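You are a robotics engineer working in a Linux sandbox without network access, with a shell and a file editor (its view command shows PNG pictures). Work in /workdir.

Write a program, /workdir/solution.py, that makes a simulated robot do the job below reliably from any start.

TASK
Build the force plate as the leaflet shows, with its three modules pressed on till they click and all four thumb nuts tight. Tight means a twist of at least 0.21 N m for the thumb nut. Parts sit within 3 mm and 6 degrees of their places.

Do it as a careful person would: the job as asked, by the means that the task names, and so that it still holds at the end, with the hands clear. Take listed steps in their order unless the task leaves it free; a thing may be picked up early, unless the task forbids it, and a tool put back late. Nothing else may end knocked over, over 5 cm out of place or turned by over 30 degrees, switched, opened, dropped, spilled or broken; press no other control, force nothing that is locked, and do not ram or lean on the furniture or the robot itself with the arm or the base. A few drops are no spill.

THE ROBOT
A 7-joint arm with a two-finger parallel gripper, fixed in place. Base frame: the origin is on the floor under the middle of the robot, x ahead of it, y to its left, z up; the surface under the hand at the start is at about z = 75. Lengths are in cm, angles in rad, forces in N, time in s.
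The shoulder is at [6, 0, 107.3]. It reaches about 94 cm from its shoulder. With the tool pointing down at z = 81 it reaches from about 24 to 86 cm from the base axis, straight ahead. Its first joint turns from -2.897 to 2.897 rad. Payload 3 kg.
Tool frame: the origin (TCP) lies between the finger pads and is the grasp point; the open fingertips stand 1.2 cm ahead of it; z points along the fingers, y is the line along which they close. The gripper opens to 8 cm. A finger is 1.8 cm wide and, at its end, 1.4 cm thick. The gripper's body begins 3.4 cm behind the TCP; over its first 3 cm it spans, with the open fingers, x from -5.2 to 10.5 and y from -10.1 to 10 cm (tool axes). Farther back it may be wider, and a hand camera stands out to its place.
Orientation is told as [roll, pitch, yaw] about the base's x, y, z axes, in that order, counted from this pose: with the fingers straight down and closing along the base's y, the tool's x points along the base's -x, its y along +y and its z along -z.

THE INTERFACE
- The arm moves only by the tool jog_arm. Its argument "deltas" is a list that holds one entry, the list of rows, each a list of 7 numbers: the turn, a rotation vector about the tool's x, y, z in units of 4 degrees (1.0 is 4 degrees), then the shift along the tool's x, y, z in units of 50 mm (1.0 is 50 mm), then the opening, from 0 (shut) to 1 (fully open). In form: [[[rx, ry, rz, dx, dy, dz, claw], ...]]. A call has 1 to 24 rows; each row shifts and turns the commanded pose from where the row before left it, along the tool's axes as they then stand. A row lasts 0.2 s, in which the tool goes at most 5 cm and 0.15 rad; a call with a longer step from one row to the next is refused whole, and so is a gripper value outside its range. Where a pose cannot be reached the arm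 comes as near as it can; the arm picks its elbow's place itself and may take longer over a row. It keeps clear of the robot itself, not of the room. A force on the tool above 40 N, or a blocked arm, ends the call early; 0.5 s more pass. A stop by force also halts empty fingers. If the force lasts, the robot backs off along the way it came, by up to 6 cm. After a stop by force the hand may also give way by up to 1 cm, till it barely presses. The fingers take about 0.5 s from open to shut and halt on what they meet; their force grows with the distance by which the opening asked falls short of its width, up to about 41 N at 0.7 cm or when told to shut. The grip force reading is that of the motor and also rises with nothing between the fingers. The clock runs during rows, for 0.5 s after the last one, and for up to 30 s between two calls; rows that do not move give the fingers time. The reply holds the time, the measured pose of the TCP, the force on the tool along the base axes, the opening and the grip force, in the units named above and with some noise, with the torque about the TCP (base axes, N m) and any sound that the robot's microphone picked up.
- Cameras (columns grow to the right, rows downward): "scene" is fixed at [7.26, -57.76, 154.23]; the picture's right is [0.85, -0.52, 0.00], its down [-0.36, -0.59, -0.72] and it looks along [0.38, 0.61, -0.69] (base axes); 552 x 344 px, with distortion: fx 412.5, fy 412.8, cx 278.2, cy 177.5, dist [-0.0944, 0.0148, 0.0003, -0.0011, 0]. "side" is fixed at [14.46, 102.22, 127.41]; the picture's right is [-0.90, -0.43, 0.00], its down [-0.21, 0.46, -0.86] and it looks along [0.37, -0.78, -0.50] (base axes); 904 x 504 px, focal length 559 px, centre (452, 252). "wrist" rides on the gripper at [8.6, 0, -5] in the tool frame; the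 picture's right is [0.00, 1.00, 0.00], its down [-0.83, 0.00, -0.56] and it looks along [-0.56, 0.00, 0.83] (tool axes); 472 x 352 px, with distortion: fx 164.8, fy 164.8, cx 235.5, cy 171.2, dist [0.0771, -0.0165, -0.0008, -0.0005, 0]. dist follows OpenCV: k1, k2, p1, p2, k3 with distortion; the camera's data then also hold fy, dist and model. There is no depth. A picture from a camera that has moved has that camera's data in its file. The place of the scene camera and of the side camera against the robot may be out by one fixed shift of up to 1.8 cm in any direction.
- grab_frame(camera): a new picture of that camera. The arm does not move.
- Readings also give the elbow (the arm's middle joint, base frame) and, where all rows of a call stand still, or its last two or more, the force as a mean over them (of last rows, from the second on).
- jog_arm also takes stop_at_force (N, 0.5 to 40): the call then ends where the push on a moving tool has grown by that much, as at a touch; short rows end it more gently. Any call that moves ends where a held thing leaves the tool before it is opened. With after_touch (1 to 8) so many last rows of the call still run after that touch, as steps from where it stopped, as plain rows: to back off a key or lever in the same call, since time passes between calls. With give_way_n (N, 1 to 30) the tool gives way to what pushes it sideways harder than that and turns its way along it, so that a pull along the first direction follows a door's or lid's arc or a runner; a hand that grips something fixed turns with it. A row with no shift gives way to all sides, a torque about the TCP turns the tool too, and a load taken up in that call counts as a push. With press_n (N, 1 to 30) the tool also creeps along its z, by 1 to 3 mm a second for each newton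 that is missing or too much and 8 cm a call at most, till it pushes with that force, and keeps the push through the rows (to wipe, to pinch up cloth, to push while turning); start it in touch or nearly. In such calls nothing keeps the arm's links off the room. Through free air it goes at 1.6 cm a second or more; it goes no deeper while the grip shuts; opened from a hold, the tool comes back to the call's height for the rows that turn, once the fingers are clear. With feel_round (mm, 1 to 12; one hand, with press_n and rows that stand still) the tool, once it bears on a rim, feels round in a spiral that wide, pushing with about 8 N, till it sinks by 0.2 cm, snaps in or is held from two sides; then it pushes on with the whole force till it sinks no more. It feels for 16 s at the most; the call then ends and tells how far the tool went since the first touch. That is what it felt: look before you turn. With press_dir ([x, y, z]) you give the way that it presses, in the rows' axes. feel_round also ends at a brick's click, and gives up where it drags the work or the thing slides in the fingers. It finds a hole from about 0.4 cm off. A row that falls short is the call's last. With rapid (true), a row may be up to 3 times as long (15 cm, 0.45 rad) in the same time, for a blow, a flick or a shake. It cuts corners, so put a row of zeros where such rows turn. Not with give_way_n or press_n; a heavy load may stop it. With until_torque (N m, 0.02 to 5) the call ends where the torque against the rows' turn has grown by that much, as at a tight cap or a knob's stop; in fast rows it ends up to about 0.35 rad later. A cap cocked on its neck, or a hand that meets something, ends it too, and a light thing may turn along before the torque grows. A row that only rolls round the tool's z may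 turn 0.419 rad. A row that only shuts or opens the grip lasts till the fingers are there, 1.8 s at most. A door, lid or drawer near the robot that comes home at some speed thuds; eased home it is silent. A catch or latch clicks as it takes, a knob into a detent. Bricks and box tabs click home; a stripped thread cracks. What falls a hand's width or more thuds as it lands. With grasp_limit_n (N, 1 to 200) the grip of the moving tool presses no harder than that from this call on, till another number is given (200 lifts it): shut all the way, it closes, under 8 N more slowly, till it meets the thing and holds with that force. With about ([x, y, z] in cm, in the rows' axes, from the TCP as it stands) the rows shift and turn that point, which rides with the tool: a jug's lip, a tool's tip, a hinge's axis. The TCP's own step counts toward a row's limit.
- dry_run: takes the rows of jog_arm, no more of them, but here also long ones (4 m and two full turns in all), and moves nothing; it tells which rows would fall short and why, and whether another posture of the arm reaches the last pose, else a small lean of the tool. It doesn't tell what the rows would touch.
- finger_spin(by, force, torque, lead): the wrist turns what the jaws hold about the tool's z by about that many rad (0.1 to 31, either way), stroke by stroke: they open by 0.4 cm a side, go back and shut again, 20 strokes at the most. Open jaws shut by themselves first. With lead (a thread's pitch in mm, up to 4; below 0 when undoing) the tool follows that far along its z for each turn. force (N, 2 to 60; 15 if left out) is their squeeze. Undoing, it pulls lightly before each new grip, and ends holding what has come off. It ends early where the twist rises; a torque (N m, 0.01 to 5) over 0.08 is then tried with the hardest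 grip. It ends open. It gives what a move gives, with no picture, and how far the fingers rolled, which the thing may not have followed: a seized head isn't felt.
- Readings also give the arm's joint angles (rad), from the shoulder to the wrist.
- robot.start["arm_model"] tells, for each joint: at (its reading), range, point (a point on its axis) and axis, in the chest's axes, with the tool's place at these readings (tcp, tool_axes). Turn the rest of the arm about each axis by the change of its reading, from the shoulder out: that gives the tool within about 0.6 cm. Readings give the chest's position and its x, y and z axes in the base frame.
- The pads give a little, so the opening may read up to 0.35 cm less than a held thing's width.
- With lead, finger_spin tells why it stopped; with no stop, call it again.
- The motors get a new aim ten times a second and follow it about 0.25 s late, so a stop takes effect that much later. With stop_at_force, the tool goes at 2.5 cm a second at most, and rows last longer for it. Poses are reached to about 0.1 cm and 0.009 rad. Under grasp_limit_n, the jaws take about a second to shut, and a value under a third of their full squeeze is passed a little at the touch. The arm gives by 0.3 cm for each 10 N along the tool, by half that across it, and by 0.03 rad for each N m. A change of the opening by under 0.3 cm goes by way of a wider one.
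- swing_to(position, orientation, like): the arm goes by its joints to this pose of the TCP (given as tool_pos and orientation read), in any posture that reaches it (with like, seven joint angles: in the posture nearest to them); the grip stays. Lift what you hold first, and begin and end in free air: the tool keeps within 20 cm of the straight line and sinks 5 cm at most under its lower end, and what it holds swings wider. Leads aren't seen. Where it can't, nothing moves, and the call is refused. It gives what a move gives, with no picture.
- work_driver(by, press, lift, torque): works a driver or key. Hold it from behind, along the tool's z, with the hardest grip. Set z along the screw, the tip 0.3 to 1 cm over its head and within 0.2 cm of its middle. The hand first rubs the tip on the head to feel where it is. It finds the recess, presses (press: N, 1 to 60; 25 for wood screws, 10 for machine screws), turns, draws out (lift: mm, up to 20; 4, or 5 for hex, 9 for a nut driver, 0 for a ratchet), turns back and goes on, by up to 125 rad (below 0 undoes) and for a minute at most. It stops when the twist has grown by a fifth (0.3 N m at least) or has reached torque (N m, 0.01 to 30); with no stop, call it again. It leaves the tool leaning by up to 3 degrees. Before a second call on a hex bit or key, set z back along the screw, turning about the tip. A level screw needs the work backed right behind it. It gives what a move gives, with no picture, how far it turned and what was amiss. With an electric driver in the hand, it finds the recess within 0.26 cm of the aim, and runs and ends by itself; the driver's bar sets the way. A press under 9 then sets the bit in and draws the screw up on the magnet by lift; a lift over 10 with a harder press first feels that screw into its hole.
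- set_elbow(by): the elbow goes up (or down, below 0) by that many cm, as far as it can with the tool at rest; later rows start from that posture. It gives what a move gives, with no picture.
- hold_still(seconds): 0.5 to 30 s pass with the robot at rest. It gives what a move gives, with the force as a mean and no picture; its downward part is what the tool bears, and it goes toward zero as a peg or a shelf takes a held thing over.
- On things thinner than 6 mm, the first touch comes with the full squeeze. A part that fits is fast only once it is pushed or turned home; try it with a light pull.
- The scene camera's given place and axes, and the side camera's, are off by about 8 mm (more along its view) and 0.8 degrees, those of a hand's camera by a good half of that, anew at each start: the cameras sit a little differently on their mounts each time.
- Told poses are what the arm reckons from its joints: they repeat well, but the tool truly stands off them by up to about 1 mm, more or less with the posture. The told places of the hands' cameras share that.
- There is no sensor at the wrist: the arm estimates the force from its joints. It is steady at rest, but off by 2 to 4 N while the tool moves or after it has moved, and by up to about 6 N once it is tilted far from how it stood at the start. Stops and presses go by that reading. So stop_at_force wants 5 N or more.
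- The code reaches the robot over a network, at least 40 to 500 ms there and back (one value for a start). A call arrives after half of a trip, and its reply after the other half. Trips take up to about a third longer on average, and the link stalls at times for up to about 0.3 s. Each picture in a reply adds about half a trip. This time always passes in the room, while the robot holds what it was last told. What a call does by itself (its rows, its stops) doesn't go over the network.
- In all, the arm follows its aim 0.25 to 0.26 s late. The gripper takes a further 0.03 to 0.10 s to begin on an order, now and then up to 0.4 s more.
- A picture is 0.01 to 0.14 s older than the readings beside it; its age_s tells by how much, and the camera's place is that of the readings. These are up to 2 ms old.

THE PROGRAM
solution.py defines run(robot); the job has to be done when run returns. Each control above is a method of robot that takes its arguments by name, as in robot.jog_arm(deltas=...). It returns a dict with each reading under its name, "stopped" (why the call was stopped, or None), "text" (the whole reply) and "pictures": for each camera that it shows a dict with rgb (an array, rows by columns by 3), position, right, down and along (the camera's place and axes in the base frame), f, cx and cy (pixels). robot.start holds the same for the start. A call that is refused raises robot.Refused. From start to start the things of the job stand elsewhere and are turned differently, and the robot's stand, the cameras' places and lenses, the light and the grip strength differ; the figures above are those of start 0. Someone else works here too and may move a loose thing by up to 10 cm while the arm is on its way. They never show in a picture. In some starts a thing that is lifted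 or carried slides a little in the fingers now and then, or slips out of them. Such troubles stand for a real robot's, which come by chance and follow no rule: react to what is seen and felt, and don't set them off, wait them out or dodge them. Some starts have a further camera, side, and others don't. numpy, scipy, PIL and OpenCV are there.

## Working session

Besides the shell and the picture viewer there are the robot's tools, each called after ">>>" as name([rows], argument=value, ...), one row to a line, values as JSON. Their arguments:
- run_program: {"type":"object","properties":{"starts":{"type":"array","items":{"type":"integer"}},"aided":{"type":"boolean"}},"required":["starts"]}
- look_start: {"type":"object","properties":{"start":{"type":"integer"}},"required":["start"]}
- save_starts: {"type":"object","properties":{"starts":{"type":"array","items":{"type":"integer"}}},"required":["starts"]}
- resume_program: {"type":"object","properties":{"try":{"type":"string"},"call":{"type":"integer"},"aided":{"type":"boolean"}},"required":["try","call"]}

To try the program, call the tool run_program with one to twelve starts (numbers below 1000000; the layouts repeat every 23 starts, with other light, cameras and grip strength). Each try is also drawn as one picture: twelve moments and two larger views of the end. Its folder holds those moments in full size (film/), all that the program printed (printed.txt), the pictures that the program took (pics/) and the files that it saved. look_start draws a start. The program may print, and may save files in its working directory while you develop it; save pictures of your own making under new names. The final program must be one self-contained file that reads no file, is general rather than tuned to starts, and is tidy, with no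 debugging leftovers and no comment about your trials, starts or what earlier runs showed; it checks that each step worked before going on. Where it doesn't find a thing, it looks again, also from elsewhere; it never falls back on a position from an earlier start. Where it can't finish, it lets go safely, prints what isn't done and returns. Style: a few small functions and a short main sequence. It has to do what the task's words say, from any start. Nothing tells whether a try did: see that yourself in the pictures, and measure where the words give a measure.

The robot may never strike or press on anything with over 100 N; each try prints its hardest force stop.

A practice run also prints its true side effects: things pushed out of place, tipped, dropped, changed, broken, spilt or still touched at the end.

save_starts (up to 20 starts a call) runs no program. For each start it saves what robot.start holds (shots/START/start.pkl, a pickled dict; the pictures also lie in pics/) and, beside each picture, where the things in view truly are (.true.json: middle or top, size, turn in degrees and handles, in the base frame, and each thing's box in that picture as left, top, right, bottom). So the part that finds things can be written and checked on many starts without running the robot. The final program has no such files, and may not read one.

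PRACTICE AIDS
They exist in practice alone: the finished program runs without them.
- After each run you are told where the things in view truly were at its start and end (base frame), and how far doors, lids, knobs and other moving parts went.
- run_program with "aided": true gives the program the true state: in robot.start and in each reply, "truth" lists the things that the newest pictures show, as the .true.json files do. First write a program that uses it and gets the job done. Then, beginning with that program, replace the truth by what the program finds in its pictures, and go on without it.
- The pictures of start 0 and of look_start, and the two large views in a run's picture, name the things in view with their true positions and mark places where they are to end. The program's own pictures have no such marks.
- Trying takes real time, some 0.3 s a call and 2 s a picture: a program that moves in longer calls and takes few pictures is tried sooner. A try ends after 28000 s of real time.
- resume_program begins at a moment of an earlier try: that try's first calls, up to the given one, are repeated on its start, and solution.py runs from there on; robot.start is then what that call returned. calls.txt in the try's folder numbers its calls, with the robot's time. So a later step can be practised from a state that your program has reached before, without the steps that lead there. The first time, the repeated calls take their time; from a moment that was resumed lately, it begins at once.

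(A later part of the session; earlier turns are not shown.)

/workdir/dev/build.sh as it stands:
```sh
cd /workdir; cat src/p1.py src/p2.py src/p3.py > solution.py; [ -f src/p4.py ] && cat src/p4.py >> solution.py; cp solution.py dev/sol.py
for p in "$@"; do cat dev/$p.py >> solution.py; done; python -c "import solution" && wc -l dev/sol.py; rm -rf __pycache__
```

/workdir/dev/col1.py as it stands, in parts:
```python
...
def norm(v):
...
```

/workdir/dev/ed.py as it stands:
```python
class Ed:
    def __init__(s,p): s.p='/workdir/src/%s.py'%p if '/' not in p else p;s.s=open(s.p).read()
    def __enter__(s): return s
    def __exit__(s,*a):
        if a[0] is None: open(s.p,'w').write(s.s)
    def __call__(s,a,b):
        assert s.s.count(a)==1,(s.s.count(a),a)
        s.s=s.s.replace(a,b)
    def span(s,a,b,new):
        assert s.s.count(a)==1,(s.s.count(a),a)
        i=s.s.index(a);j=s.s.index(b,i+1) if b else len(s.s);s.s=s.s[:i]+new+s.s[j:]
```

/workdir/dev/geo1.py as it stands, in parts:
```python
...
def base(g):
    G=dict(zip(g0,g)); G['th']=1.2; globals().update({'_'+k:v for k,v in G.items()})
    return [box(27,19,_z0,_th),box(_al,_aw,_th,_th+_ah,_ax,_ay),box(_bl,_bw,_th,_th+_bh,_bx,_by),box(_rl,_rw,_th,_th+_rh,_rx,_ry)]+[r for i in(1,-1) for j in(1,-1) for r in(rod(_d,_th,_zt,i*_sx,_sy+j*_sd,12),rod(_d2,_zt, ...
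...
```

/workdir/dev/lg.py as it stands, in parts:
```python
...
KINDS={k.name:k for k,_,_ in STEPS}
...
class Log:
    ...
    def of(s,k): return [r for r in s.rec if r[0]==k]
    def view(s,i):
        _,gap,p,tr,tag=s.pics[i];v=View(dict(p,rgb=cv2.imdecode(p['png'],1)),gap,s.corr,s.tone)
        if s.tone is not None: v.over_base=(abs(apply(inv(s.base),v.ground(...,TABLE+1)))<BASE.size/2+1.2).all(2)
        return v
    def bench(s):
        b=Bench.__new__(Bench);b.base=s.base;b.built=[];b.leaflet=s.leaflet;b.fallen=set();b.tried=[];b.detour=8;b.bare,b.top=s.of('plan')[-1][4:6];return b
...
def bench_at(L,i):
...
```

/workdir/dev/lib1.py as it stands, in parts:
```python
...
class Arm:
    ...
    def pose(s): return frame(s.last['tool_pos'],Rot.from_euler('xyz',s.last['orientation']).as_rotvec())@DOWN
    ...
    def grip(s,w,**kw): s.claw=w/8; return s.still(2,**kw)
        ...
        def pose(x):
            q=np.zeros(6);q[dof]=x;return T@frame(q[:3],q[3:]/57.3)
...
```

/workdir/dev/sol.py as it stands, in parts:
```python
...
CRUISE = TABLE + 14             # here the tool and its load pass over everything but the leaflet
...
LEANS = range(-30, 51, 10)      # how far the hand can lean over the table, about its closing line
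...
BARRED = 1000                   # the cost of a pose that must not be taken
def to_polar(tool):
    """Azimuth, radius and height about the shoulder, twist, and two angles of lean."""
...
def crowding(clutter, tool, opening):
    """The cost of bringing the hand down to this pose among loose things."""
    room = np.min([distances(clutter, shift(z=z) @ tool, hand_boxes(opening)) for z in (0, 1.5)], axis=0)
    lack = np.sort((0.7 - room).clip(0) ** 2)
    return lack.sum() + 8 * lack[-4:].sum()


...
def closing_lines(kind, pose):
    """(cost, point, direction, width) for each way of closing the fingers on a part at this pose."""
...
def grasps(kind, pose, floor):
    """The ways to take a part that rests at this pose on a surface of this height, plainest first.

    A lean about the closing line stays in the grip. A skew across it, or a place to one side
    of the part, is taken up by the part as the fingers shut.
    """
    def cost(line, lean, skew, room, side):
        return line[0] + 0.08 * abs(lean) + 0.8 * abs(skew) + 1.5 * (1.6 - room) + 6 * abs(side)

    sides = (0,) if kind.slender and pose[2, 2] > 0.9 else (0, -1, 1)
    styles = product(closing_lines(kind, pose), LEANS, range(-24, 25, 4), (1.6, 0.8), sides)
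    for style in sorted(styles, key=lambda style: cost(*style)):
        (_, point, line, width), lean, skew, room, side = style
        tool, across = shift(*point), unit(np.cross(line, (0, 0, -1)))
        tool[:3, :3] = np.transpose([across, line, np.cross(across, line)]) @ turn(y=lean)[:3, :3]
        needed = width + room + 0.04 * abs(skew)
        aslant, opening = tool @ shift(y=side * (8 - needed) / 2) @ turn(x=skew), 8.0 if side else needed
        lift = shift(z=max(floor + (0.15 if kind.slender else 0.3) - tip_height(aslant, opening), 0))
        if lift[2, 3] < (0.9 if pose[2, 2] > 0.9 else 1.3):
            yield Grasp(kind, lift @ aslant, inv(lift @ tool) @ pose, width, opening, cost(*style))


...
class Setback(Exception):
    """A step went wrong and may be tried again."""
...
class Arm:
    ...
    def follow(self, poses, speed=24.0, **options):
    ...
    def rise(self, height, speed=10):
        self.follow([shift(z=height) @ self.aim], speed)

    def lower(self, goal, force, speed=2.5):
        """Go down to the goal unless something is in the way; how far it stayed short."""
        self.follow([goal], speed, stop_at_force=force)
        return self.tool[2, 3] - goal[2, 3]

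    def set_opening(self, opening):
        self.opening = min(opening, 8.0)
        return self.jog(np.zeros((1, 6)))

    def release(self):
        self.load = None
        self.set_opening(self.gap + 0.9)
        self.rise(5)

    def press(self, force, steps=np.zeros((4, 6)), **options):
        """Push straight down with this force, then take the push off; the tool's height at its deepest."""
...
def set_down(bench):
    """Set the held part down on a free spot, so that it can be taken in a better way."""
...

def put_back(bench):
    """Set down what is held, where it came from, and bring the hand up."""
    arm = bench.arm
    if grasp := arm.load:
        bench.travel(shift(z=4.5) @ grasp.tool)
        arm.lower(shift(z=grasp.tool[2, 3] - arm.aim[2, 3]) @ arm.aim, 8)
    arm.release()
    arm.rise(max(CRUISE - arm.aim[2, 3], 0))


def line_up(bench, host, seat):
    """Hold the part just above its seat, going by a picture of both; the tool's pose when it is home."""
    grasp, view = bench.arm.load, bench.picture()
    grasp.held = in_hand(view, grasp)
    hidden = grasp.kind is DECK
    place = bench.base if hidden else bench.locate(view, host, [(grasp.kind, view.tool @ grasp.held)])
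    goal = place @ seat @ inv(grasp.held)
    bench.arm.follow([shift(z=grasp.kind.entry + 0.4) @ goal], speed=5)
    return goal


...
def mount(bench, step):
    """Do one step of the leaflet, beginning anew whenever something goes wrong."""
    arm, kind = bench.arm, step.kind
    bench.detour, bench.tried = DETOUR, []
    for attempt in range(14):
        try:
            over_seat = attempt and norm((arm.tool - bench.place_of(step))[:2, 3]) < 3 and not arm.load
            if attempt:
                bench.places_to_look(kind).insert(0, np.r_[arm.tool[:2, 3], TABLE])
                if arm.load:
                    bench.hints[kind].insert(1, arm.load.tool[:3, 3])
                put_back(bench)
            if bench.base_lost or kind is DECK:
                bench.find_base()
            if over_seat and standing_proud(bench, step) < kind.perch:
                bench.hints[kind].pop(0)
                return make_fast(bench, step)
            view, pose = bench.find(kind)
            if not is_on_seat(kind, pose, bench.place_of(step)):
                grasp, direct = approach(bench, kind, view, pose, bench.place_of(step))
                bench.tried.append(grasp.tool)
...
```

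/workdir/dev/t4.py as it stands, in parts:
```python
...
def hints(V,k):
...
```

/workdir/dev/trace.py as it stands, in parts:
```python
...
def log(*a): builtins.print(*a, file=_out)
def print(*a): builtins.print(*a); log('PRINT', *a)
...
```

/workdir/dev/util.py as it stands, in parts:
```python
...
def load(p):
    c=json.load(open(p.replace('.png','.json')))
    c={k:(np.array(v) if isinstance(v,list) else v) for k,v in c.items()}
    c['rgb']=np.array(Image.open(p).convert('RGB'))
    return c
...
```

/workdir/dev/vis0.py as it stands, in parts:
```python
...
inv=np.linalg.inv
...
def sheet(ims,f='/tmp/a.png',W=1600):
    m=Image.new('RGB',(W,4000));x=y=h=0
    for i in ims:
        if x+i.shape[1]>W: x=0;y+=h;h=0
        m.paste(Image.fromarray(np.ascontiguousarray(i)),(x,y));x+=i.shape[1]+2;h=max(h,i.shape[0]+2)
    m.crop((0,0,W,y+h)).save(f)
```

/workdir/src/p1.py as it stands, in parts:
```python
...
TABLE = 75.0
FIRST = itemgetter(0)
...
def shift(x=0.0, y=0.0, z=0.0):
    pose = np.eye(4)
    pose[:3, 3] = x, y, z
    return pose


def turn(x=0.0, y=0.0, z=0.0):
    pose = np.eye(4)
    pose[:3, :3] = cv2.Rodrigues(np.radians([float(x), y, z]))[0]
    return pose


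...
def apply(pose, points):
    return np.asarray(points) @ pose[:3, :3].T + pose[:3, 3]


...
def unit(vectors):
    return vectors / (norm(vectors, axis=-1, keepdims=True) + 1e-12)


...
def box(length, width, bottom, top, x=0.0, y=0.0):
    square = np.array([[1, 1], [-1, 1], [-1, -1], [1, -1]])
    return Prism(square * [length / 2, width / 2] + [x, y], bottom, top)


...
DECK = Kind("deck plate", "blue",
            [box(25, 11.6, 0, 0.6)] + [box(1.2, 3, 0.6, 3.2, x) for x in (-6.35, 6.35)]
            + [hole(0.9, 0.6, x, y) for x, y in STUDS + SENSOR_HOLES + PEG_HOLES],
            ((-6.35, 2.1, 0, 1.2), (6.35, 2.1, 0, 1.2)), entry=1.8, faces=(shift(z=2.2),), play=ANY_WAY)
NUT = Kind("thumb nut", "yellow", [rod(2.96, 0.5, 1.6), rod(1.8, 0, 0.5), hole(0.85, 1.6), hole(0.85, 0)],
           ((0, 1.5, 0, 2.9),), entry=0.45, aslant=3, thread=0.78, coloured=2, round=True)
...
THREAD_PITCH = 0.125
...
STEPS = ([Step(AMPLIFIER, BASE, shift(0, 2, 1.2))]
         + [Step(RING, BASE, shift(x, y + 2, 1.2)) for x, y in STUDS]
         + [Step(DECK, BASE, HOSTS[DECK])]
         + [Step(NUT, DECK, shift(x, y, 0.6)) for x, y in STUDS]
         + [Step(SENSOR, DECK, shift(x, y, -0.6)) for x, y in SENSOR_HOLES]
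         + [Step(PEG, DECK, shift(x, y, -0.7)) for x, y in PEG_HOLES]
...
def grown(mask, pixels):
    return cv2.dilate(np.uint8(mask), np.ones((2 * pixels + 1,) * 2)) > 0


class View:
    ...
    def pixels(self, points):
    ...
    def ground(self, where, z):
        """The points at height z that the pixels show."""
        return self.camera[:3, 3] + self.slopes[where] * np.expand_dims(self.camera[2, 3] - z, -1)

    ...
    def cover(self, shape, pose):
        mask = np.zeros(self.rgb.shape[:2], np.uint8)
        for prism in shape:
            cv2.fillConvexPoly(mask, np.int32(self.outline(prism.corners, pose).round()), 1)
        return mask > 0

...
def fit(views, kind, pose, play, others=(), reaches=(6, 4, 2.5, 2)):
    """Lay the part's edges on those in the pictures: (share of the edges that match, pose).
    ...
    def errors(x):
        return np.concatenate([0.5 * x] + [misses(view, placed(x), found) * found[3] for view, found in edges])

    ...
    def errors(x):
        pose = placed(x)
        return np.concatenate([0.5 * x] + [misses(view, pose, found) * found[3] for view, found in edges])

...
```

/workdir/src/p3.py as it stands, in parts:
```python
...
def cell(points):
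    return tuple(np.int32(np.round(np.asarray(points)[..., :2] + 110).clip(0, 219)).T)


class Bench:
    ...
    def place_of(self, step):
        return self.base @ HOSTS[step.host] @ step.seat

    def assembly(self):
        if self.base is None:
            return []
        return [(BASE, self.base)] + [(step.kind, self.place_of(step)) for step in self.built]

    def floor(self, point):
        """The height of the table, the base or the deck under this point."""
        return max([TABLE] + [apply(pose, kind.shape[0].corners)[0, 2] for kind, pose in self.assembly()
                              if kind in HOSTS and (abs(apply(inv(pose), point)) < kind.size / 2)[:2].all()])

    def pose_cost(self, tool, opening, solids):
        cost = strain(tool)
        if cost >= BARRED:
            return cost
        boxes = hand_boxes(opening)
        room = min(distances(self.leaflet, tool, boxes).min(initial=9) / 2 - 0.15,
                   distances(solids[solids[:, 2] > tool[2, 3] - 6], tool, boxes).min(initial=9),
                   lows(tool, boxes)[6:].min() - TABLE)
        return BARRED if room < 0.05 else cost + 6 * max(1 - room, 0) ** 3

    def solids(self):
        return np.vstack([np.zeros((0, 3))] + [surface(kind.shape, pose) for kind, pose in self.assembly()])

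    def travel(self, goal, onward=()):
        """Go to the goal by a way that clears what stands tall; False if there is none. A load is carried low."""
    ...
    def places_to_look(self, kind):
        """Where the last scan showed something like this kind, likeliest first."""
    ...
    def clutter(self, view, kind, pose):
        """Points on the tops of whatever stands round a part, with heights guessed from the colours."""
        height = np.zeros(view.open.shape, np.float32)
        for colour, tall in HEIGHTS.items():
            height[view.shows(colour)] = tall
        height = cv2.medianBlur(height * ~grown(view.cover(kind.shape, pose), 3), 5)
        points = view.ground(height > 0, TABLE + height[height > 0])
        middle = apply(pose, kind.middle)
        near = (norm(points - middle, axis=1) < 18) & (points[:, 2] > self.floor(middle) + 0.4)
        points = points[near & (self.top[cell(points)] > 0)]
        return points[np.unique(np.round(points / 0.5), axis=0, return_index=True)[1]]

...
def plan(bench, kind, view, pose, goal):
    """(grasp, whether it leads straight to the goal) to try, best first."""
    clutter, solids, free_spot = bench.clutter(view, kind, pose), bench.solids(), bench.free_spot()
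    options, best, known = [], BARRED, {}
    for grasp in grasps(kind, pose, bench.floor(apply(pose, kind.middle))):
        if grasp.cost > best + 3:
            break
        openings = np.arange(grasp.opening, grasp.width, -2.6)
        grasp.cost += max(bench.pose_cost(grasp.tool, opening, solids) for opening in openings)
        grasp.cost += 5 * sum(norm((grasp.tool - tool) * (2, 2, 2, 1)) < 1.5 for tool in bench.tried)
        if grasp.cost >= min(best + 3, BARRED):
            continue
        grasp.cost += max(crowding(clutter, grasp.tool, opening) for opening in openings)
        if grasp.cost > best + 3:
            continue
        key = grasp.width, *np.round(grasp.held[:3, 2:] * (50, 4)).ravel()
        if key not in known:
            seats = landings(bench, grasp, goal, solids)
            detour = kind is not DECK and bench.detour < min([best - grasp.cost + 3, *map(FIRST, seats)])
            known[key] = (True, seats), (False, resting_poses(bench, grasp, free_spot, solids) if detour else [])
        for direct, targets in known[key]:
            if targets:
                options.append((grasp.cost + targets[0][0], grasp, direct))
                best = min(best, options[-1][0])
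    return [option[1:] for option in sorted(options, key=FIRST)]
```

```bash
cd /workdir/dev; cat > t43.py <<'E'
from lg import *
for run in sum((runs(a) for a in sys.argv[1:]),[]):
    txt=open(f'../runs/{run}/out.txt').read();o=[];g=0
    for part in txt.split('\nTIGHTEN')[1:]:
        part=re.split(r'\n(?:PROUD|PRINT)',part)[0];ls=[l for l in part.split('\n') if 'until_torque' in l]
        if not ls: continue
        T=[eval(re.search(r' T (\[[^]]*\])',l)[1])[2] for l in ls];g=float(re.search(r' g \S+ (\S+)',ls[-1])[1])
        o.append('%d:'%len(ls)+','.join('%.2f%s'%(t,'' if 'stopped' in l else 'n') for t,l in list(zip(T,ls))[-3:]))
    print(run,g,*o)
E
python t43.py 016 018 019 023; cat > t44.py <<'E'
from lg import *
from multiprocessing import Pool
def one(run):
    L=Log(run);b=L.bench();out=[]
    for _,i,n,b.base in L.of('proud'):
        st=STEPS[n];kind=st.kind;b.built=STEPS[:n];pose=b.place_of(st);view=L.view(i);slack=.03 if kind.round else .3
        support, found = max((fit([view], kind, pose @ shift(z=z), (slack, slack, 0.5, 0.7, 0.7, 3),others=b.assembly(), reaches=(4, 3, 2)) for z in (0, 0.4, 0.8)), key=FIRST)
        e=(apply(inv(pose) @ found, kind.corners) - kind.corners).mean(0);out.append((run,kind.name,support,e))
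    return out
if __name__=='__main__':
    R=sum(Pool(2).map(one,sum((runs(a) for a in sys.argv[1:]),[]),1),[])
    for n in KINDS:
        A=[r for r in R if r[1]==n and r[2]>.45]
        print(n,len(A),[(r[0][9:],r[3][:2].round(2).tolist()) for r in sorted(A,key=lambda r:-norm(r[3][:2]))[:4]],np.sort([r[3][2] for r in A])[:5].round(2))
E
OMP_NUM_THREADS=1 python t44.py 023
```

```text
016_start1 21.2 15:0.11,0.25,0.01n 15:-0.09n,0.01,0.10 15:-0.07,-0.23,0.24
016_start26 28.6 14:0.21,0.08,0.27 18:0.15,-0.13,0.20 16:0.08,0.05n,0.06
016_start28 42.0 19:-0.13,-0.01,0.32 12:0.17,-0.07,0.31 48:-0.17n,-0.15n,-0.16n
016_start29 20.1 13:0.16n,0.08,0.40 26:0.14,0.12,0.06n
016_start30 0
016_start31 20.6 14:0.01,-0.01,0.20n 12:0.05n,-0.30,0.12n 12:-0.14n,-0.19n,-0.08n
016_start32 0
016_start35 0
016_start37 0
016_start39 40.2 12:-0.15,0.12,-0.27 11:-0.07n,-0.06n,-0.06n 34:0.02,0.17,0.22
016_start40 25.2 12:0.01n,0.13,0.28 9:-0.10n,0.09n,0.38 15:0.30n,0.12,0.20 18:0.15,-0.01,0.14
016_start46 0
018_start13 0
018_start15 0
018_start41 0
019_start9 39.8 10:-0.04,-0.22,0.04 10:0.03,0.23,0.43 10:0.10,0.27,0.02 10:-0.10,-0.16,-0.20
019_start10 41.0 10:-0.19,-0.09,0.01 10:-0.19,-0.07,-0.15 10:0.00,-0.02,-0.17 10:-0.22,-0.03,0.02
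019_start11 35.8 10:0.08,-0.12,0.07 10:-0.28,0.27,-0.04 10:-0.17,0.00,0.00 10:-0.33,-0.10,0.19
019_start14 43.7 10:-0.45,-0.23,-0.25 10:-0.14,-0.20,-0.21 10:-0.08,0.09,-0.09 10:-0.37,-0.40,-0.10
019_start19 0
019_start20 36.6 10:-0.19,0.24,0.11 10:-0.01,-0.03,0.08 12:0.16,0.01,0.12 10:-0.02,0.00,-0.03
019_start21 44.2 10:-0.28,-0.07,-0.18 10:-0.19,-0.09,-0.31 11:-0.30,-0.35,-0.07 10:0.03,-0.33,-0.32
019_start22 36.5 10:0.00,-0.03,0.18 10:0.13,-0.07,-0.15 10:0.00,0.15,0.05 10:-0.10,0.10,0.13
019_start48 42.2 10:-0.04,-0.05,0.03 10:0.21,-0.14,0.10 10:-0.31,-0.22,-0.07 10:-0.38,0.09,0.05
019_start49 43.7 10:-0.15,-0.16,-0.31 10:-0.26,-0.05,0.06 10:-0.24,0.02,-0.06 10:-0.28,-0.12,0.18
019_start50 40.0 10:0.05,-0.03,-0.05 10:-0.26,-0.10,-0.15 10:-0.20,-0.10,0.24 10:-0.30,-0.05,-0.09
019_start69 33.8 10:0.30,0.27,0.39 10:-0.04,-0.10,0.13 11:0.03,0.07,0.05 10:0.09,0.14,-0.02
023_start51 32.4 10:0.07,0.08,0.20 10:-0.06,0.12,-0.02 10:-0.16,-0.05,0.19 10:-0.07,0.13,0.20
023_start52 41.9 10:-0.19,-0.08,-0.04 10:-0.07,-0.09,0.03 10:-0.08,-0.10,-0.14 10:-0.17,-0.08,-0.16
023_start53 30.1 10:-0.26,0.05,-0.04 10:0.03,-0.09,0.17 10:-0.16,-0.01,0.18 12:-0.15,0.06,0.14
023_start54 29.1 11:0.09,0.11,0.08 10:-0.19,-0.09,0.16 10:0.03,-0.20,0.01 10:-0.09,0.27,-0.05
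023_start58 24.2 10:0.09,0.07,0.22 10:0.15,0.21,0.10 14:0.08,0.11,-0.02 10:0.21,0.05,0.03
023_start61 31.9 10:-0.21,-0.01,-0.01 11:-0.10,-0.07,-0.21 10:0.10,-0.08,-0.20 11:-0.17,0.18,0.07
023_start62 41.6 10:-0.06,-0.12,0.00 10:-0.08,0.03,-0.01 10:-0.24,-0.04,-0.14 10:0.03,-0.06,0.01
023_start63 34.8 10:-0.12,-0.11,-0.07 10:-0.13,0.03,-0.01 10:-0.26,-0.02,-0.13 10:-0.02,-0.02,-0.06
023_start65 36.3 10:0.03,0.09,0.15 10:0.23,0.02,-0.07 10:-0.05,-0.12,0.03 10:0.07,0.35,0.18
023_start70 44.3 10:0.03,0.03,-0.18 10:-0.02,-0.20,-0.03 10:0.03,-0.19,0.09 10:-0.19,0.16,0.01
023_start72 44.1 11:-0.12n,-0.29n,-0.10n 11:-0.02n,-0.16n,-0.26n 11:-0.12n,-0.10n,-0.06n 11:-0.20n,-0.13n,-0.05n 10:0.00,-0.20,-0.15 10:-0.25,0.13,-0.05 10:0.12,-0.02,0.10
023_start73 31.8 10:-0.04,0.21,-0.02 12:0.07,-0.02,-0.03 10:-0.37,0.16,-0.06
amplifier module 14 [('73', [-0.04, 0.28]), ('73', [-0.04, 0.28]), ('63', [-0.25, -0.05]), ('61', [-0.2, 0.02])] [-0.24 -0.24 -0.24 -0.23 -0.19]
load ring 48 [('65', [0.12, 0.08]), ('62', [0.07, -0.11]), ('63', [0.09, -0.07]), ('63', [0.09, -0.06])] [-0.07 -0.02 -0.02 -0.01 -0.  ]
deck plate 12 [('65', [-0.11, 0.02]), ('58', [-0.1, -0.03]), ('53', [-0.07, 0.06]), ('51', [0.03, 0.08])] [-0.01  0.02  0.02  0.02  0.03]
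thumb nut 103 [('62', [0.12, -0.1]), ('70', [0.11, 0.09]), ('58', [0.1, 0.1]), ('51', [-0.1, -0.09])] [-0.5  -0.5  -0.49 -0.47 -0.47]
vibration sensor 25 [('65', [0.15, 0.15]), ('58', [0.13, 0.07]), ('53', [0.11, 0.09]), ('54', [0.11, 0.05])] [-0.2  -0.17 -0.15 -0.14 -0.13]
fence peg 48 [('51', [-0.11, -0.18]), ('62', [-0.04, -0.19]), ('62', [-0.06, -0.18]), ('54', [0.18, -0.0])] [-0.18 -0.17 -0.16 -0.16 -0.15]
backing board 12 [('51', [-0.09, 0.23]), ('72', [-0.01, 0.22]), ('52', [0.11, 0.08]), ('54', [-0.02, -0.14])] [-0.07 -0.04 -0.02 -0.01 -0.  ]
pine test piece 12 [('73', [-0.16, -0.13]), ('51', [0.1, 0.18]), ('70', [-0.05, -0.13]), ('63', [0.11, -0.08])] [-0.15 -0.15 -0.13 -0.13 -0.12]
battery module 19 [('61', [-0.05, 0.26]), ('53', [-0.03, 0.25]), ('62', [0.02, 0.22]), ('73', [-0.04, 0.22])] [-0.2  -0.19 -0.18 -0.17 -0.17]
radio module 12 [('52', [0.05, 0.14]), ('58', [0.02, 0.14]), ('53', [0.02, 0.14]), ('72', [-0.01, 0.13])] [-0.16 -0.15 -0.14 -0.13 -0.12]
```

```bash
cd /workdir/dev; cat > /tmp/e.py <<'E'
from ed import Ed
with Ed('p4') as e:
    e('''        short = arm.press(20) - goal[2, 3]
''','''        short = arm.press(24) - goal[2, 3]
    if kind.fenced and short < 0.25:
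        arm.follow([shift(*(goal - arm.aim)[:2, 3] / 2) @ arm.aim])
''')
    e("kind, slack = step.kind, 0.03 if step.kind.round else 0.3","kind, slack = step.kind, 0.03 if step.kind.round or step.kind.clicks else 0.3")
    e('''            if support > 0.45 and norm(errors.mean(0)[:2]) < 0.3:
                return errors[:, 2].max() if kind is DECK else errors[:, 2].mean()
''','''            *aside, height = errors.mean(0)
            if support > 0.45 and norm(aside) < (0.24 if kind.fenced else 0.3) and height > -0.35:
                return errors[:, 2].max() if kind is DECK else height
''')
    e('''    turns_left, stops = step.kind.thread / THREAD_PITCH, 0
''','''    turns_left, stops, resisted = step.kind.thread / THREAD_PITCH, 0, False
''')
    e('''        arm.set_opening(3.8)
    arm.rise(4)
''','''        resisted |= stops > 0
        arm.set_opening(3.8)
    arm.rise(4)
    if not resisted:
        raise Setback("it turns without getting tight")
''')
    e("np.hypot(x, y) < 0.3 and z < kind.perch","np.hypot(x, y) < (0.15 if kind.fenced else 0.3) and z < kind.perch")
with Ed('p1') as e:
    e('''    clicks: bool = False
''','''    clicks: bool = False
    fenced: bool = False        # it lies between the pegs and the handles, with some play
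''')
    e("((0, 1.5, 90, 4.4),), entry=2.6)","((0, 1.5, 90, 4.4),), entry=2.6, fenced=True)")
    e("((0, 3.2, 90, 4.4), (0, 4.5, 90, 4.4)), entry=1.4)","((0, 3.2, 90, 4.4), (0, 4.5, 90, 4.4)),\n            entry=1.4, fenced=True)")
E
PYTHONPATH=. python /tmp/e.py; bash build.sh trace skip
cat > stress.py <<'E'

_rng = []; _dropped = set(); _put_in = put_in
def put_in(bench, step):
    if not _rng: _rng.append(np.random.default_rng(int(abs(bench.base[0, 3] * 1e4 + bench.table_tone[0] * 1e4))))
    rng, arm, n = _rng[0], bench.arm, len(bench.built)
    count = sum(s.kind is step.kind for s in STEPS)
    if n not in _dropped and rng.random() < {1: .4, 2: .4, 4: .28}[count]:
        _dropped.add(n)
        _follow = arm.follow
        def cut(poses, *a, **k):
            del arm.follow
            stop = int(len(poses) * rng.random() ** .6) + 1
            _follow(poses[:max(stop - 1, 1)], *a, **k); log('STRESS DROP', step.kind.name, stop, len(poses))
            arm.opening = min(arm.gap + 1.2, 8); arm.load = None
            _follow(poses[stop - 1:stop + 1], *a, **k); raise Setback('it was let go')
        arm.follow = cut
    _dropped.add(n)
    return _put_in(bench, step)
E
cat > t45.py <<'E'
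# replan all logged plans; show those that are hard or changed
from lg import *
from multiprocessing import Pool
def one(run):
    L=Log(run);out=[];old=re.findall(r'^PLAN .*',open(f'../runs/{run}/out.txt').read(),re.M);tt=0
    for (_,i,name,T,bare,top),o in zip(L.of('plan'),old):
        b=bench_at(L,i);b.bare,b.top=bare,top;k=KINDS[name];st=STEPS[len(b.built)]
        c0=float(re.search(r'cost (\S+)',o)[1]) if 'cost' in o else 99
        if c0<5 and 'STAGE' not in o or run.endswith('73') and k is NUT: continue
        S=[r for r in L.of('study') if r[1]+r[2]-1==i];t=time.time()
        r=plan(b,k,L.view(S[0][1] if S else i),T,b.place_of(st));t=time.time()-t;tt+=t
        if not r: out.append(f'{run} {i} {name} NONE');continue
        g,d=r[0]
        if abs(g.cost-c0)>2.5 or d==('STAGE' in o): out.append('%s/%d %s c%.0f%s>%.0f%s %s o%.1f w%.1f %.0fs'%(run[9:],i,name.split()[-1],c0,'S'*('STAGE' in o),g.cost,'S'*(not d),np.int32(to_polar(g.tool)).tolist(),g.opening,g.width,t))
    return out
if __name__=='__main__': print('\n'.join(sum(Pool(2).map(one,sum((runs(a) for a in sys.argv[1:]),[]),1),[])))
E
OMP_NUM_THREADS=1 python t45.py 023
```

```text
1517 dev/sol.py
54/37 module c6>13 [48, 33, 76, 69, 0, 0] o8.0 w3.6 6s
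63/91 sensor c13>6S [14, 63, 76, 28, -9, 17] o3.2 w1.6 7s
65/86 sensor c29S>59S [28, 64, 77, -10, 13, 28] o8.0 w4.2 6s
65/92 sensor c29S>61S [30, 64, 76, 82, 11, 10] o2.9 w1.6 5s
65/98 sensor c31S>59S [30, 64, 76, 82, 11, 10] o2.9 w1.6 6s
65/104 sensor c26S>59S [30, 64, 77, 82, 12, 14] o3.1 w1.6 6s
65/110 sensor c10>10S [28, 65, 76, 159, -3, -9] o2.5 w1.6 7s
65/117 sensor c84S>4S [30, 64, 76, -63, 7, 7] o5.8 w4.2 7s
70/108 sensor c42S>34S [36, 66, 76, 67, 20, -3] o8.0 w4.2 6s
72/37 ring c46>46S [24, 86, 77, 204, 26, -43] o8.0 w3.4 4s
72/232 piece c10>14 [85, 48, 79, 65, 6, 14] o6.6 w4.4 6s
73/47 ring c14>17 [47, 63, 77, 86, 10, 7] o8.0 w3.4 5s
```

```bash
cd /workdir/dev; cat > t46.py <<'E'
# usage: t46.py run/pic ... : clutter and best grasp drawn on the top view
from lg import *
ims=[]
for a in sys.argv[1:]:
    run,i=a.split('/');i=int(i);L=Log(run);_,_,name,T,bare,top=[r for r in L.of('plan') if r[1]==i][0]
    b=bench_at(L,i);b.bare,b.top=bare,top;k=KINDS[name];st=STEPS[len(b.built)];S=[r for r in L.of('study') if r[1]+r[2]-1==i];v=L.view(S[0][1] if S else i)
    r=plan(b,k,v,T,b.place_of(st));C=b.clutter(v,k,T);so=b.solids()
    for g,d in r[:3]: print(a,'c%.1f pose %.1f crowd %.1f'%(g.cost,b.pose_cost(g.tool,g.opening,so),crowding(C,g.tool,g.opening)),np.int32(to_polar(g.tool)).tolist(),round(g.opening,1),round(g.width,1),d)
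    c=v.pixels(apply(T,k.middle)[None])[0];sc=3.8;M=np.array([[-sc,0,265+sc*c[0]],[0,-sc,265+sc*c[1]]]);im=np.uint8(cv2.warpAffine(255*(v.rgb/255)**.75,M,(530,530),flags=cv2.INTER_CUBIC).clip(0,255))
    px=lambda P:np.int32(v.pixels(P)@M[:,:2].T+M[:,2])
    for u,p in zip(px(C),C): cv2.circle(im,tuple(map(int,u)),2,(255,0,0) if p[2]>78.5 else (255,0,255) if p[2]>77.4 else (0,255,255) if p[2]>76.5 else (0,0,255),-1)
    for g,d in r[:1]:
        for s in(-1,1): cv2.polylines(im,[cv2.convexHull(px(apply(g.tool,box(1.8,1.4,-.6,1.2,0,s*(g.opening/2+.7)).corners)))],True,(0,255,0))
    ims.append(im)
sheet(ims)
E
rm -f /tmp/a.png; python t46.py 023_start65/86 023_start70/108 023_start54/37
```

```text
023_start65/86 c59.1 pose 2.9 crowd 34.0 [28, 64, 77, -10, 13, 28] 8.0 4.2 False
023_start65/86 c60.0 pose 3.4 crowd 34.3 [28, 64, 77, 169, 13, 28] 8.0 4.2 False
023_start65/86 c64.0 pose 4.8 crowd 24.9 [30, 67, 76, 81, 9, -5] 8.0 1.6 False
023_start70/108 c34.1 pose 2.7 crowd 13.2 [36, 66, 76, 67, 20, -3] 8.0 4.2 False
023_start70/108 c35.7 pose 0.0 crowd 14.3 [36, 66, 77, 68, 21, 0] 8.0 4.2 False
023_start70/108 c35.8 pose 0.8 crowd 19.6 [36, 65, 77, 68, 21, 0] 5.5 4.2 False
023_start54/37 c12.9 pose 0.2 crowd 0.0 [48, 33, 76, 69, 0, 0] 8.0 3.6 True
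023_start54/37 c14.9 pose 0.0 crowd 8.5 [47, 35, 76, -20, 10, 17] 6.0 5.0 True
023_start54/37 c14.5 pose 0.0 crowd 0.0 [48, 33, 76, 69, -9, 3] 8.0 3.6 True
```

View /tmp/a.png

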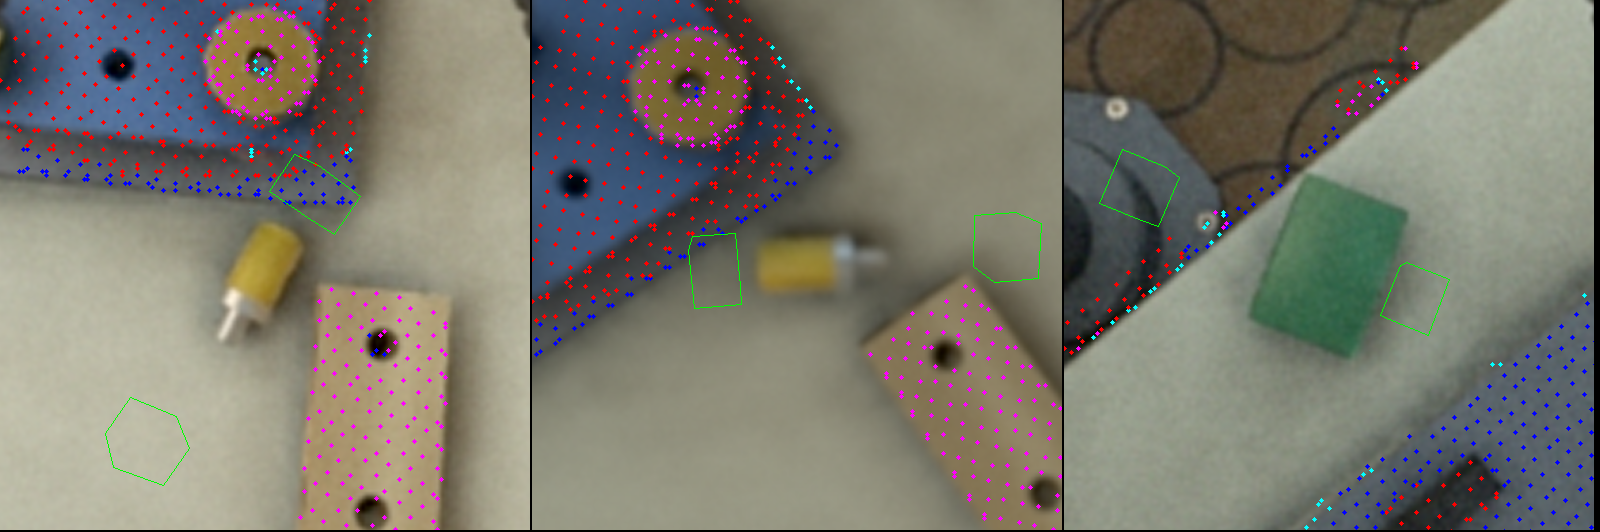

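```bash
cd /workdir/dev; cat > /tmp/e.py <<'E'
from ed import Ed
with Ed('p2') as e:
    e.span('''    A lean about the closing line stays''','''        lift = shift(z=max(floor''','''    A lean about the closing line stays in the grip. A skew across it, a yaw, or a place to one
    side of the part is taken up by the part as the fingers shut.
    """
    def cost(line, lean, skew, yaw, room, side):
        return line[0] + 0.08 * abs(lean) + 0.8 * abs(skew) + 0.25 * abs(yaw) + 1.5 * (1.6 - room) + 6 * abs(side)

    sides = (0,) if kind.slender and pose[2, 2] > 0.9 else (0, -1, 1)
    yaws = (0, -22, 22, -44, 44) if kind.slender and abs(pose[2, 2]) < 0.5 else (0,)
    styles = [style for line in closing_lines(kind, pose)
              for style in product([line], LEANS, range(-24, 25, 4), yaws if line[3] < 2 else (0,), (1.6, 0.8), sides)]
    for style in sorted(styles, key=lambda style: cost(*style)):
        (_, point, line, width), lean, skew, yaw, room, side = style
        square, across = np.eye(4), unit(np.cross(line, (0, 0, -1)))
        square[:3, :3] = np.transpose([across, line, np.cross(across, line)])
        tool, yawed = (shift(*point) @ turn(z=angle) @ square @ turn(y=lean) for angle in (0, yaw))
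        needed = width + room + 0.04 * abs(skew) + 0.05 * abs(yaw)
        aslant, opening = yawed @ shift(y=side * (8 - needed) / 2) @ turn(x=skew), 8.0 if side else needed
''')
with Ed('p3') as e:
    e.span('''        height = cv2.medianBlur(height * ~grown''','''        return points[np.unique''','''        known = np.any([view.cover(thing.shape, place) for thing, place in [(kind, pose), *self.assembly()]], axis=0)
        height = cv2.medianBlur(height * ~grown(known, 3), 5) * (self.inland(view.ground(..., TABLE)).T > 1)
        points = view.ground(height > 0, TABLE + height[height > 0])
        middle = apply(pose, kind.middle)
        points = points[(norm(points - middle, axis=1) < 18) & (points[:, 2] > self.floor(middle) + 0.4)]
''')
    e('''    def pose_cost(self''','''    def inland(self, points):
        """How far the points are from the table's edge."""
        return cv2.distanceTransform(self.top, cv2.DIST_L2, 3)[cell(points)]

    def pose_cost(self''')
    e('''        openings = np.arange''','''        if bench.inland(apply(grasp.tool @ grasp.held, kind.middle)) < min(bench.inland(middle) - 0.5, 4):
            continue
        openings = np.arange''')
    e('''    options, best, known = [], BARRED, {}
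    for grasp in grasps(kind, pose, bench.floor(apply(pose, kind.middle))):
''','''    middle, options, best, known = apply(pose, kind.middle), [], BARRED, {}
    for grasp in grasps(kind, pose, bench.floor(middle)):
''')
    e('''    return tuple(np.int32(np.round(np.asarray(points)[..., :2] + 110).clip(0, 219)).T)
''','''    index = np.int32(np.round(points) + 110).clip(0, 219)
    return index[..., 0], index[..., 1]
''')
    e("TABLE)).T > 1)","TABLE)) > 1)")
with Ed('p4') as e:
    e.span('''def put_back(bench):''','''def line_up''','''def put_back(bench):
    """Set down what is held, on a free spot or where it came from, and bring the hand up."""
    arm = bench.arm
    if arm.load and arm.load.kind is not DECK:
        with suppress(Setback):
            set_down(bench)
    if grasp := arm.load:
        bench.travel(shift(z=4.5) @ grasp.tool)
        arm.lower(shift(z=grasp.tool[2, 3] - arm.aim[2, 3]) @ arm.aim, 8)
    arm.release()
    arm.rise(max(CRUISE - arm.aim[2, 3], 0))


''')
    e('''                bench.places_to_look(kind).insert(0, np.r_[arm.tool[:2, 3], TABLE])
                if arm.load:
                    bench.hints[kind].insert(1, arm.load.tool[:3, 3])
                put_back(bench)
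''','''                put_back(bench)
                bench.places_to_look(kind).insert(0, np.r_[arm.tool[:2, 3], TABLE])
''')
E
PYTHONPATH=. python /tmp/e.py; bash build.sh trace skip; OMP_NUM_THREADS=1 python t45.py 023 019; rm -f /tmp/a.png; python t46.py 023_start65/86 023_start70/108 023_start54/37
```

```text
1528 dev/sol.py
51/69 nut c7S>3S [46, 82, 76, 150, -9, -17] o4.5 w2.9 8s
51/118 piece c45>10 [54, 82, 79, 79, 8, -9] o6.3 w4.4 1s
53/92 peg c13>6 [6, 55, 76, -68, 46, 18] o3.0 w1.4 4s
54/37 module c6>0 [47, 35, 76, 70, 0, 0] o5.2 w3.6 0s
62/99 module c2S>5 [4, 26, 77, -105, -28, 8] o6.8 w5.2 1s
63/91 sensor c13>6S [14, 63, 76, 28, -9, 17] o3.2 w1.6 18s
65/86 sensor c29S>19S [29, 64, 77, -10, 11, 18] o6.3 w4.2 15s
65/92 sensor c29S>16S [30, 64, 76, -76, 0, 0] o3.6 w1.6 14s
65/98 sensor c31S>16S [30, 64, 76, -76, 0, 0] o3.6 w1.6 16s
65/104 sensor c26S>15S [30, 64, 76, -76, 0, 0] o3.6 w1.6 16s
65/110 sensor c10>6S [28, 65, 76, -42, 6, 7] o4.3 w1.6 19s
65/117 sensor c84S>4S [30, 64, 76, -63, 7, 7] o5.8 w4.2 15s
65/123 sensor c8>3 [18, 51, 76, 72, -38, 11] o3.2 w1.6 2s
70/108 sensor c42S>15S [37, 64, 76, 111, 0, 0] o5.5 w1.6 17s
70/146 peg c13S>6S [38, 74, 76, 29, 0, 0] o4.1 w1.4 11s
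72/37 ring c46>46S [24, 86, 77, 204, 26, -43] o8.0 w3.4 6s
72/232 piece c10>0 [85, 48, 79, 65, 0, 0] o6.0 w4.4 0s
9/175 module c7>14 [-16, 47, 77, 101, 6, 17] o7.4 w5.2 8s
9/176 module c7>0 [-16, 47, 76, 100, 0, 0] o6.8 w5.2 0s
11/119 piece c8>1 [59, 32, 77, 64, 0, 0] o6.0 w4.4 0s
48/32 module c7>3 [51, 51, 78, 66, 13, 6] o5.2 w3.6 0s
49/170 peg c0S>5 [4, 54, 76, 67, -46, 19] o3.0 w1.4 6s
49/176 peg c0S>6 [18, 53, 76, 129, -38, -32] o3.0 w1.4 8s
49/225 piece c9>0 [85, 48, 78, 65, 0, 0] o6.0 w4.4 0s
50/158 sensor c0S>6 [15, 48, 76, 134, -28, -27] o3.2 w1.6 14s
50/170 sensor c0S>13 [37, 53, 76, -105, 48, -13] o4.3 w1.6 15s
50/265 module c9S>12S [93, 66, 76, 116, 26, 13] o6.8 w5.2 8s
69/124 nut c15S>7S [14, 69, 76, 106, -28, -8] o4.5 w2.9 3s
69/188 module c1S>1 [11, 32, 77, 99, 0, 0] o6.8 w5.2 0s
023_start65/86 c18.9 pose 4.7 crowd 0.0 [29, 64, 77, -10, 11, 18] 6.3 4.2 False
023_start65/86 c19.4 pose 0.4 crowd 13.4 [30, 64, 76, -76, 0, 0] 4.3 1.6 False
023_start65/86 c19.6 pose 3.8 crowd 0.8 [29, 64, 77, -11, 13, 27] 6.3 4.2 False
023_start70/108 c14.7 pose 3.7 crowd 0.0 [37, 64, 76, 111, 0, 0] 5.5 1.6 False
023_start70/108 c15.1 pose 2.1 crowd 0.0 [37, 64, 76, 111, 9, 3] 4.7 1.6 False
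023_start70/108 c15.4 pose 2.4 crowd 0.0 [37, 64, 76, -68, 9, 3] 4.7 1.6 False
023_start54/37 c0.0 pose 0.0 crowd 0.0 [47, 35, 76, 70, 0, 0] 5.2 3.6 True
023_start54/37 c0.8 pose 0.0 crowd 0.0 [47, 35, 76, 70, -9, 3] 5.2 3.6 True
023_start54/37 c0.3 pose 0.0 crowd 0.0 [47, 35, 76, -19, 0, 0] 6.6 5.0 True
```

View /tmp/a.png

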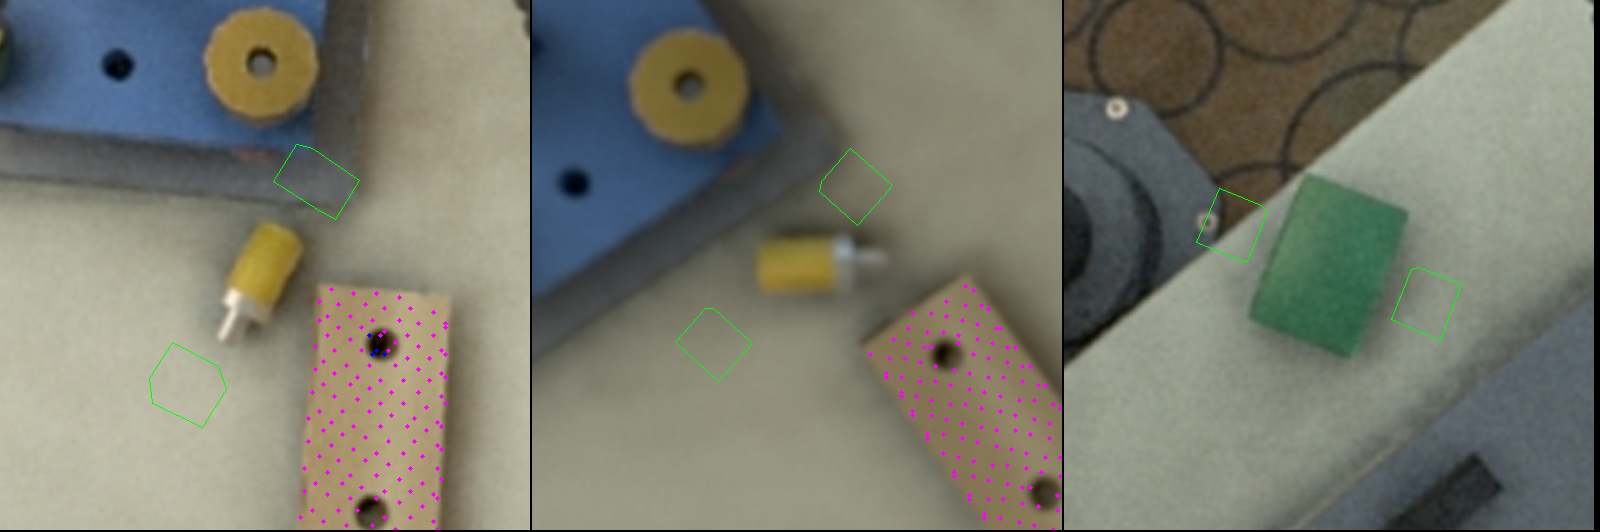

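```bash
cd /workdir; bash dev/build.sh trace skip smoke stress; sed -i 's/{1: .4, 2: .4, 4: .28}/{1: 1, 2: 1, 4: 1}/' solution.py
```

```text
1528 dev/sol.py
```

>>> run_program(starts=[23])

```text
start 23: the program ran to its end; ended at 286 s after 175 calls; force stops 0; side effects: none; picture: runs/024_start23/film.png
truly, at the start (base frame, cm): force plate base middle [55.0, 15.0, 77.6], turned -90.0 degrees; load ring middle [38.4, 26.0, 76.1], turned 18.0 degrees; load ring middle [80.0, -16.0, 76.1], turned -154.0 degrees; load ring middle [52.9, -25.6, 76.1], turned 19.0 degrees; load ring middle [46.0, -3.2, 76.1], turned 159.0 degrees; deck plate middle [62.2, 59.4, 77.6], turned -171.0 degrees; fence peg middle [69.3, -32.6, 76.8], turned -155.0 degrees; fence peg middle [57.4, -15.1, 76.8], turned -173.0 degrees; fence peg middle [68.7, 26.2, 76.8], turned 63.0 degrees; fence peg middle [70.1, 2.8, 76.8], turned 33.0 degrees; vibration sensor middle [73.3, -19.3, 77.1], turned -149.0 degrees; vibration sensor middle [77.9, -25.0, 77.1], turned -26.0 degrees; backing board middle [42.0, 60.8, 75.6], turned -57.0 degrees; pine test piece middle [47.5, 39.2, 77.2], turned -48.0 degrees; amplifier module middle [37.6, -1.6, 75.9], turned 19.0 degrees; battery module middle [37.7, 6.6, 76.5], turned 21.0 degrees
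truly, at the end (base frame, cm): force plate base middle [55.0, 15.0, 77.6], turned -90.0 degrees; load ring middle [38.4, 26.0, 76.1], turned 18.0 degrees; load ring middle [80.0, -16.0, 76.1], turned -154.0 degrees; load ring middle [52.9, -25.6, 76.1], turned 19.0 degrees; load ring middle [52.7, 25.5, 77.3], turned 158.0 degrees; deck plate middle [62.2, 59.4, 77.6], turned -171.0 degrees; fence peg middle [69.3, -32.6, 76.8], turned -155.0 degrees; fence peg middle [57.4, -15.1, 76.8], turned -173.0 degrees; fence peg middle [68.7, 26.2, 76.8], turned 63.0 degrees; fence peg middle [70.1, 2.8, 76.8], turned 33.0 degrees; vibration sensor middle [73.3, -19.3, 77.1], turned -149.0 degrees; vibration sensor middle [77.9, -25.0, 77.1], turned -26.0 degrees; backing board middle [42.0, 60.8, 75.6], turned -57.0 degrees; pine test piece middle [47.5, 39.2, 77.2], turned -48.0 degrees; amplifier module middle [57.0, 15.0, 77.1], turned 91.0 degrees; battery module middle [37.7, 6.6, 76.5], turned 21.0 degrees
amplifier module: it was let go; trying again
load ring: it was let go; trying again
The force plate is built.
```

```bash
cd /workdir; cp -r src dev/src025; bash dev/build.sh trace skip stress
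```

```text
1528 dev/sol.py
```

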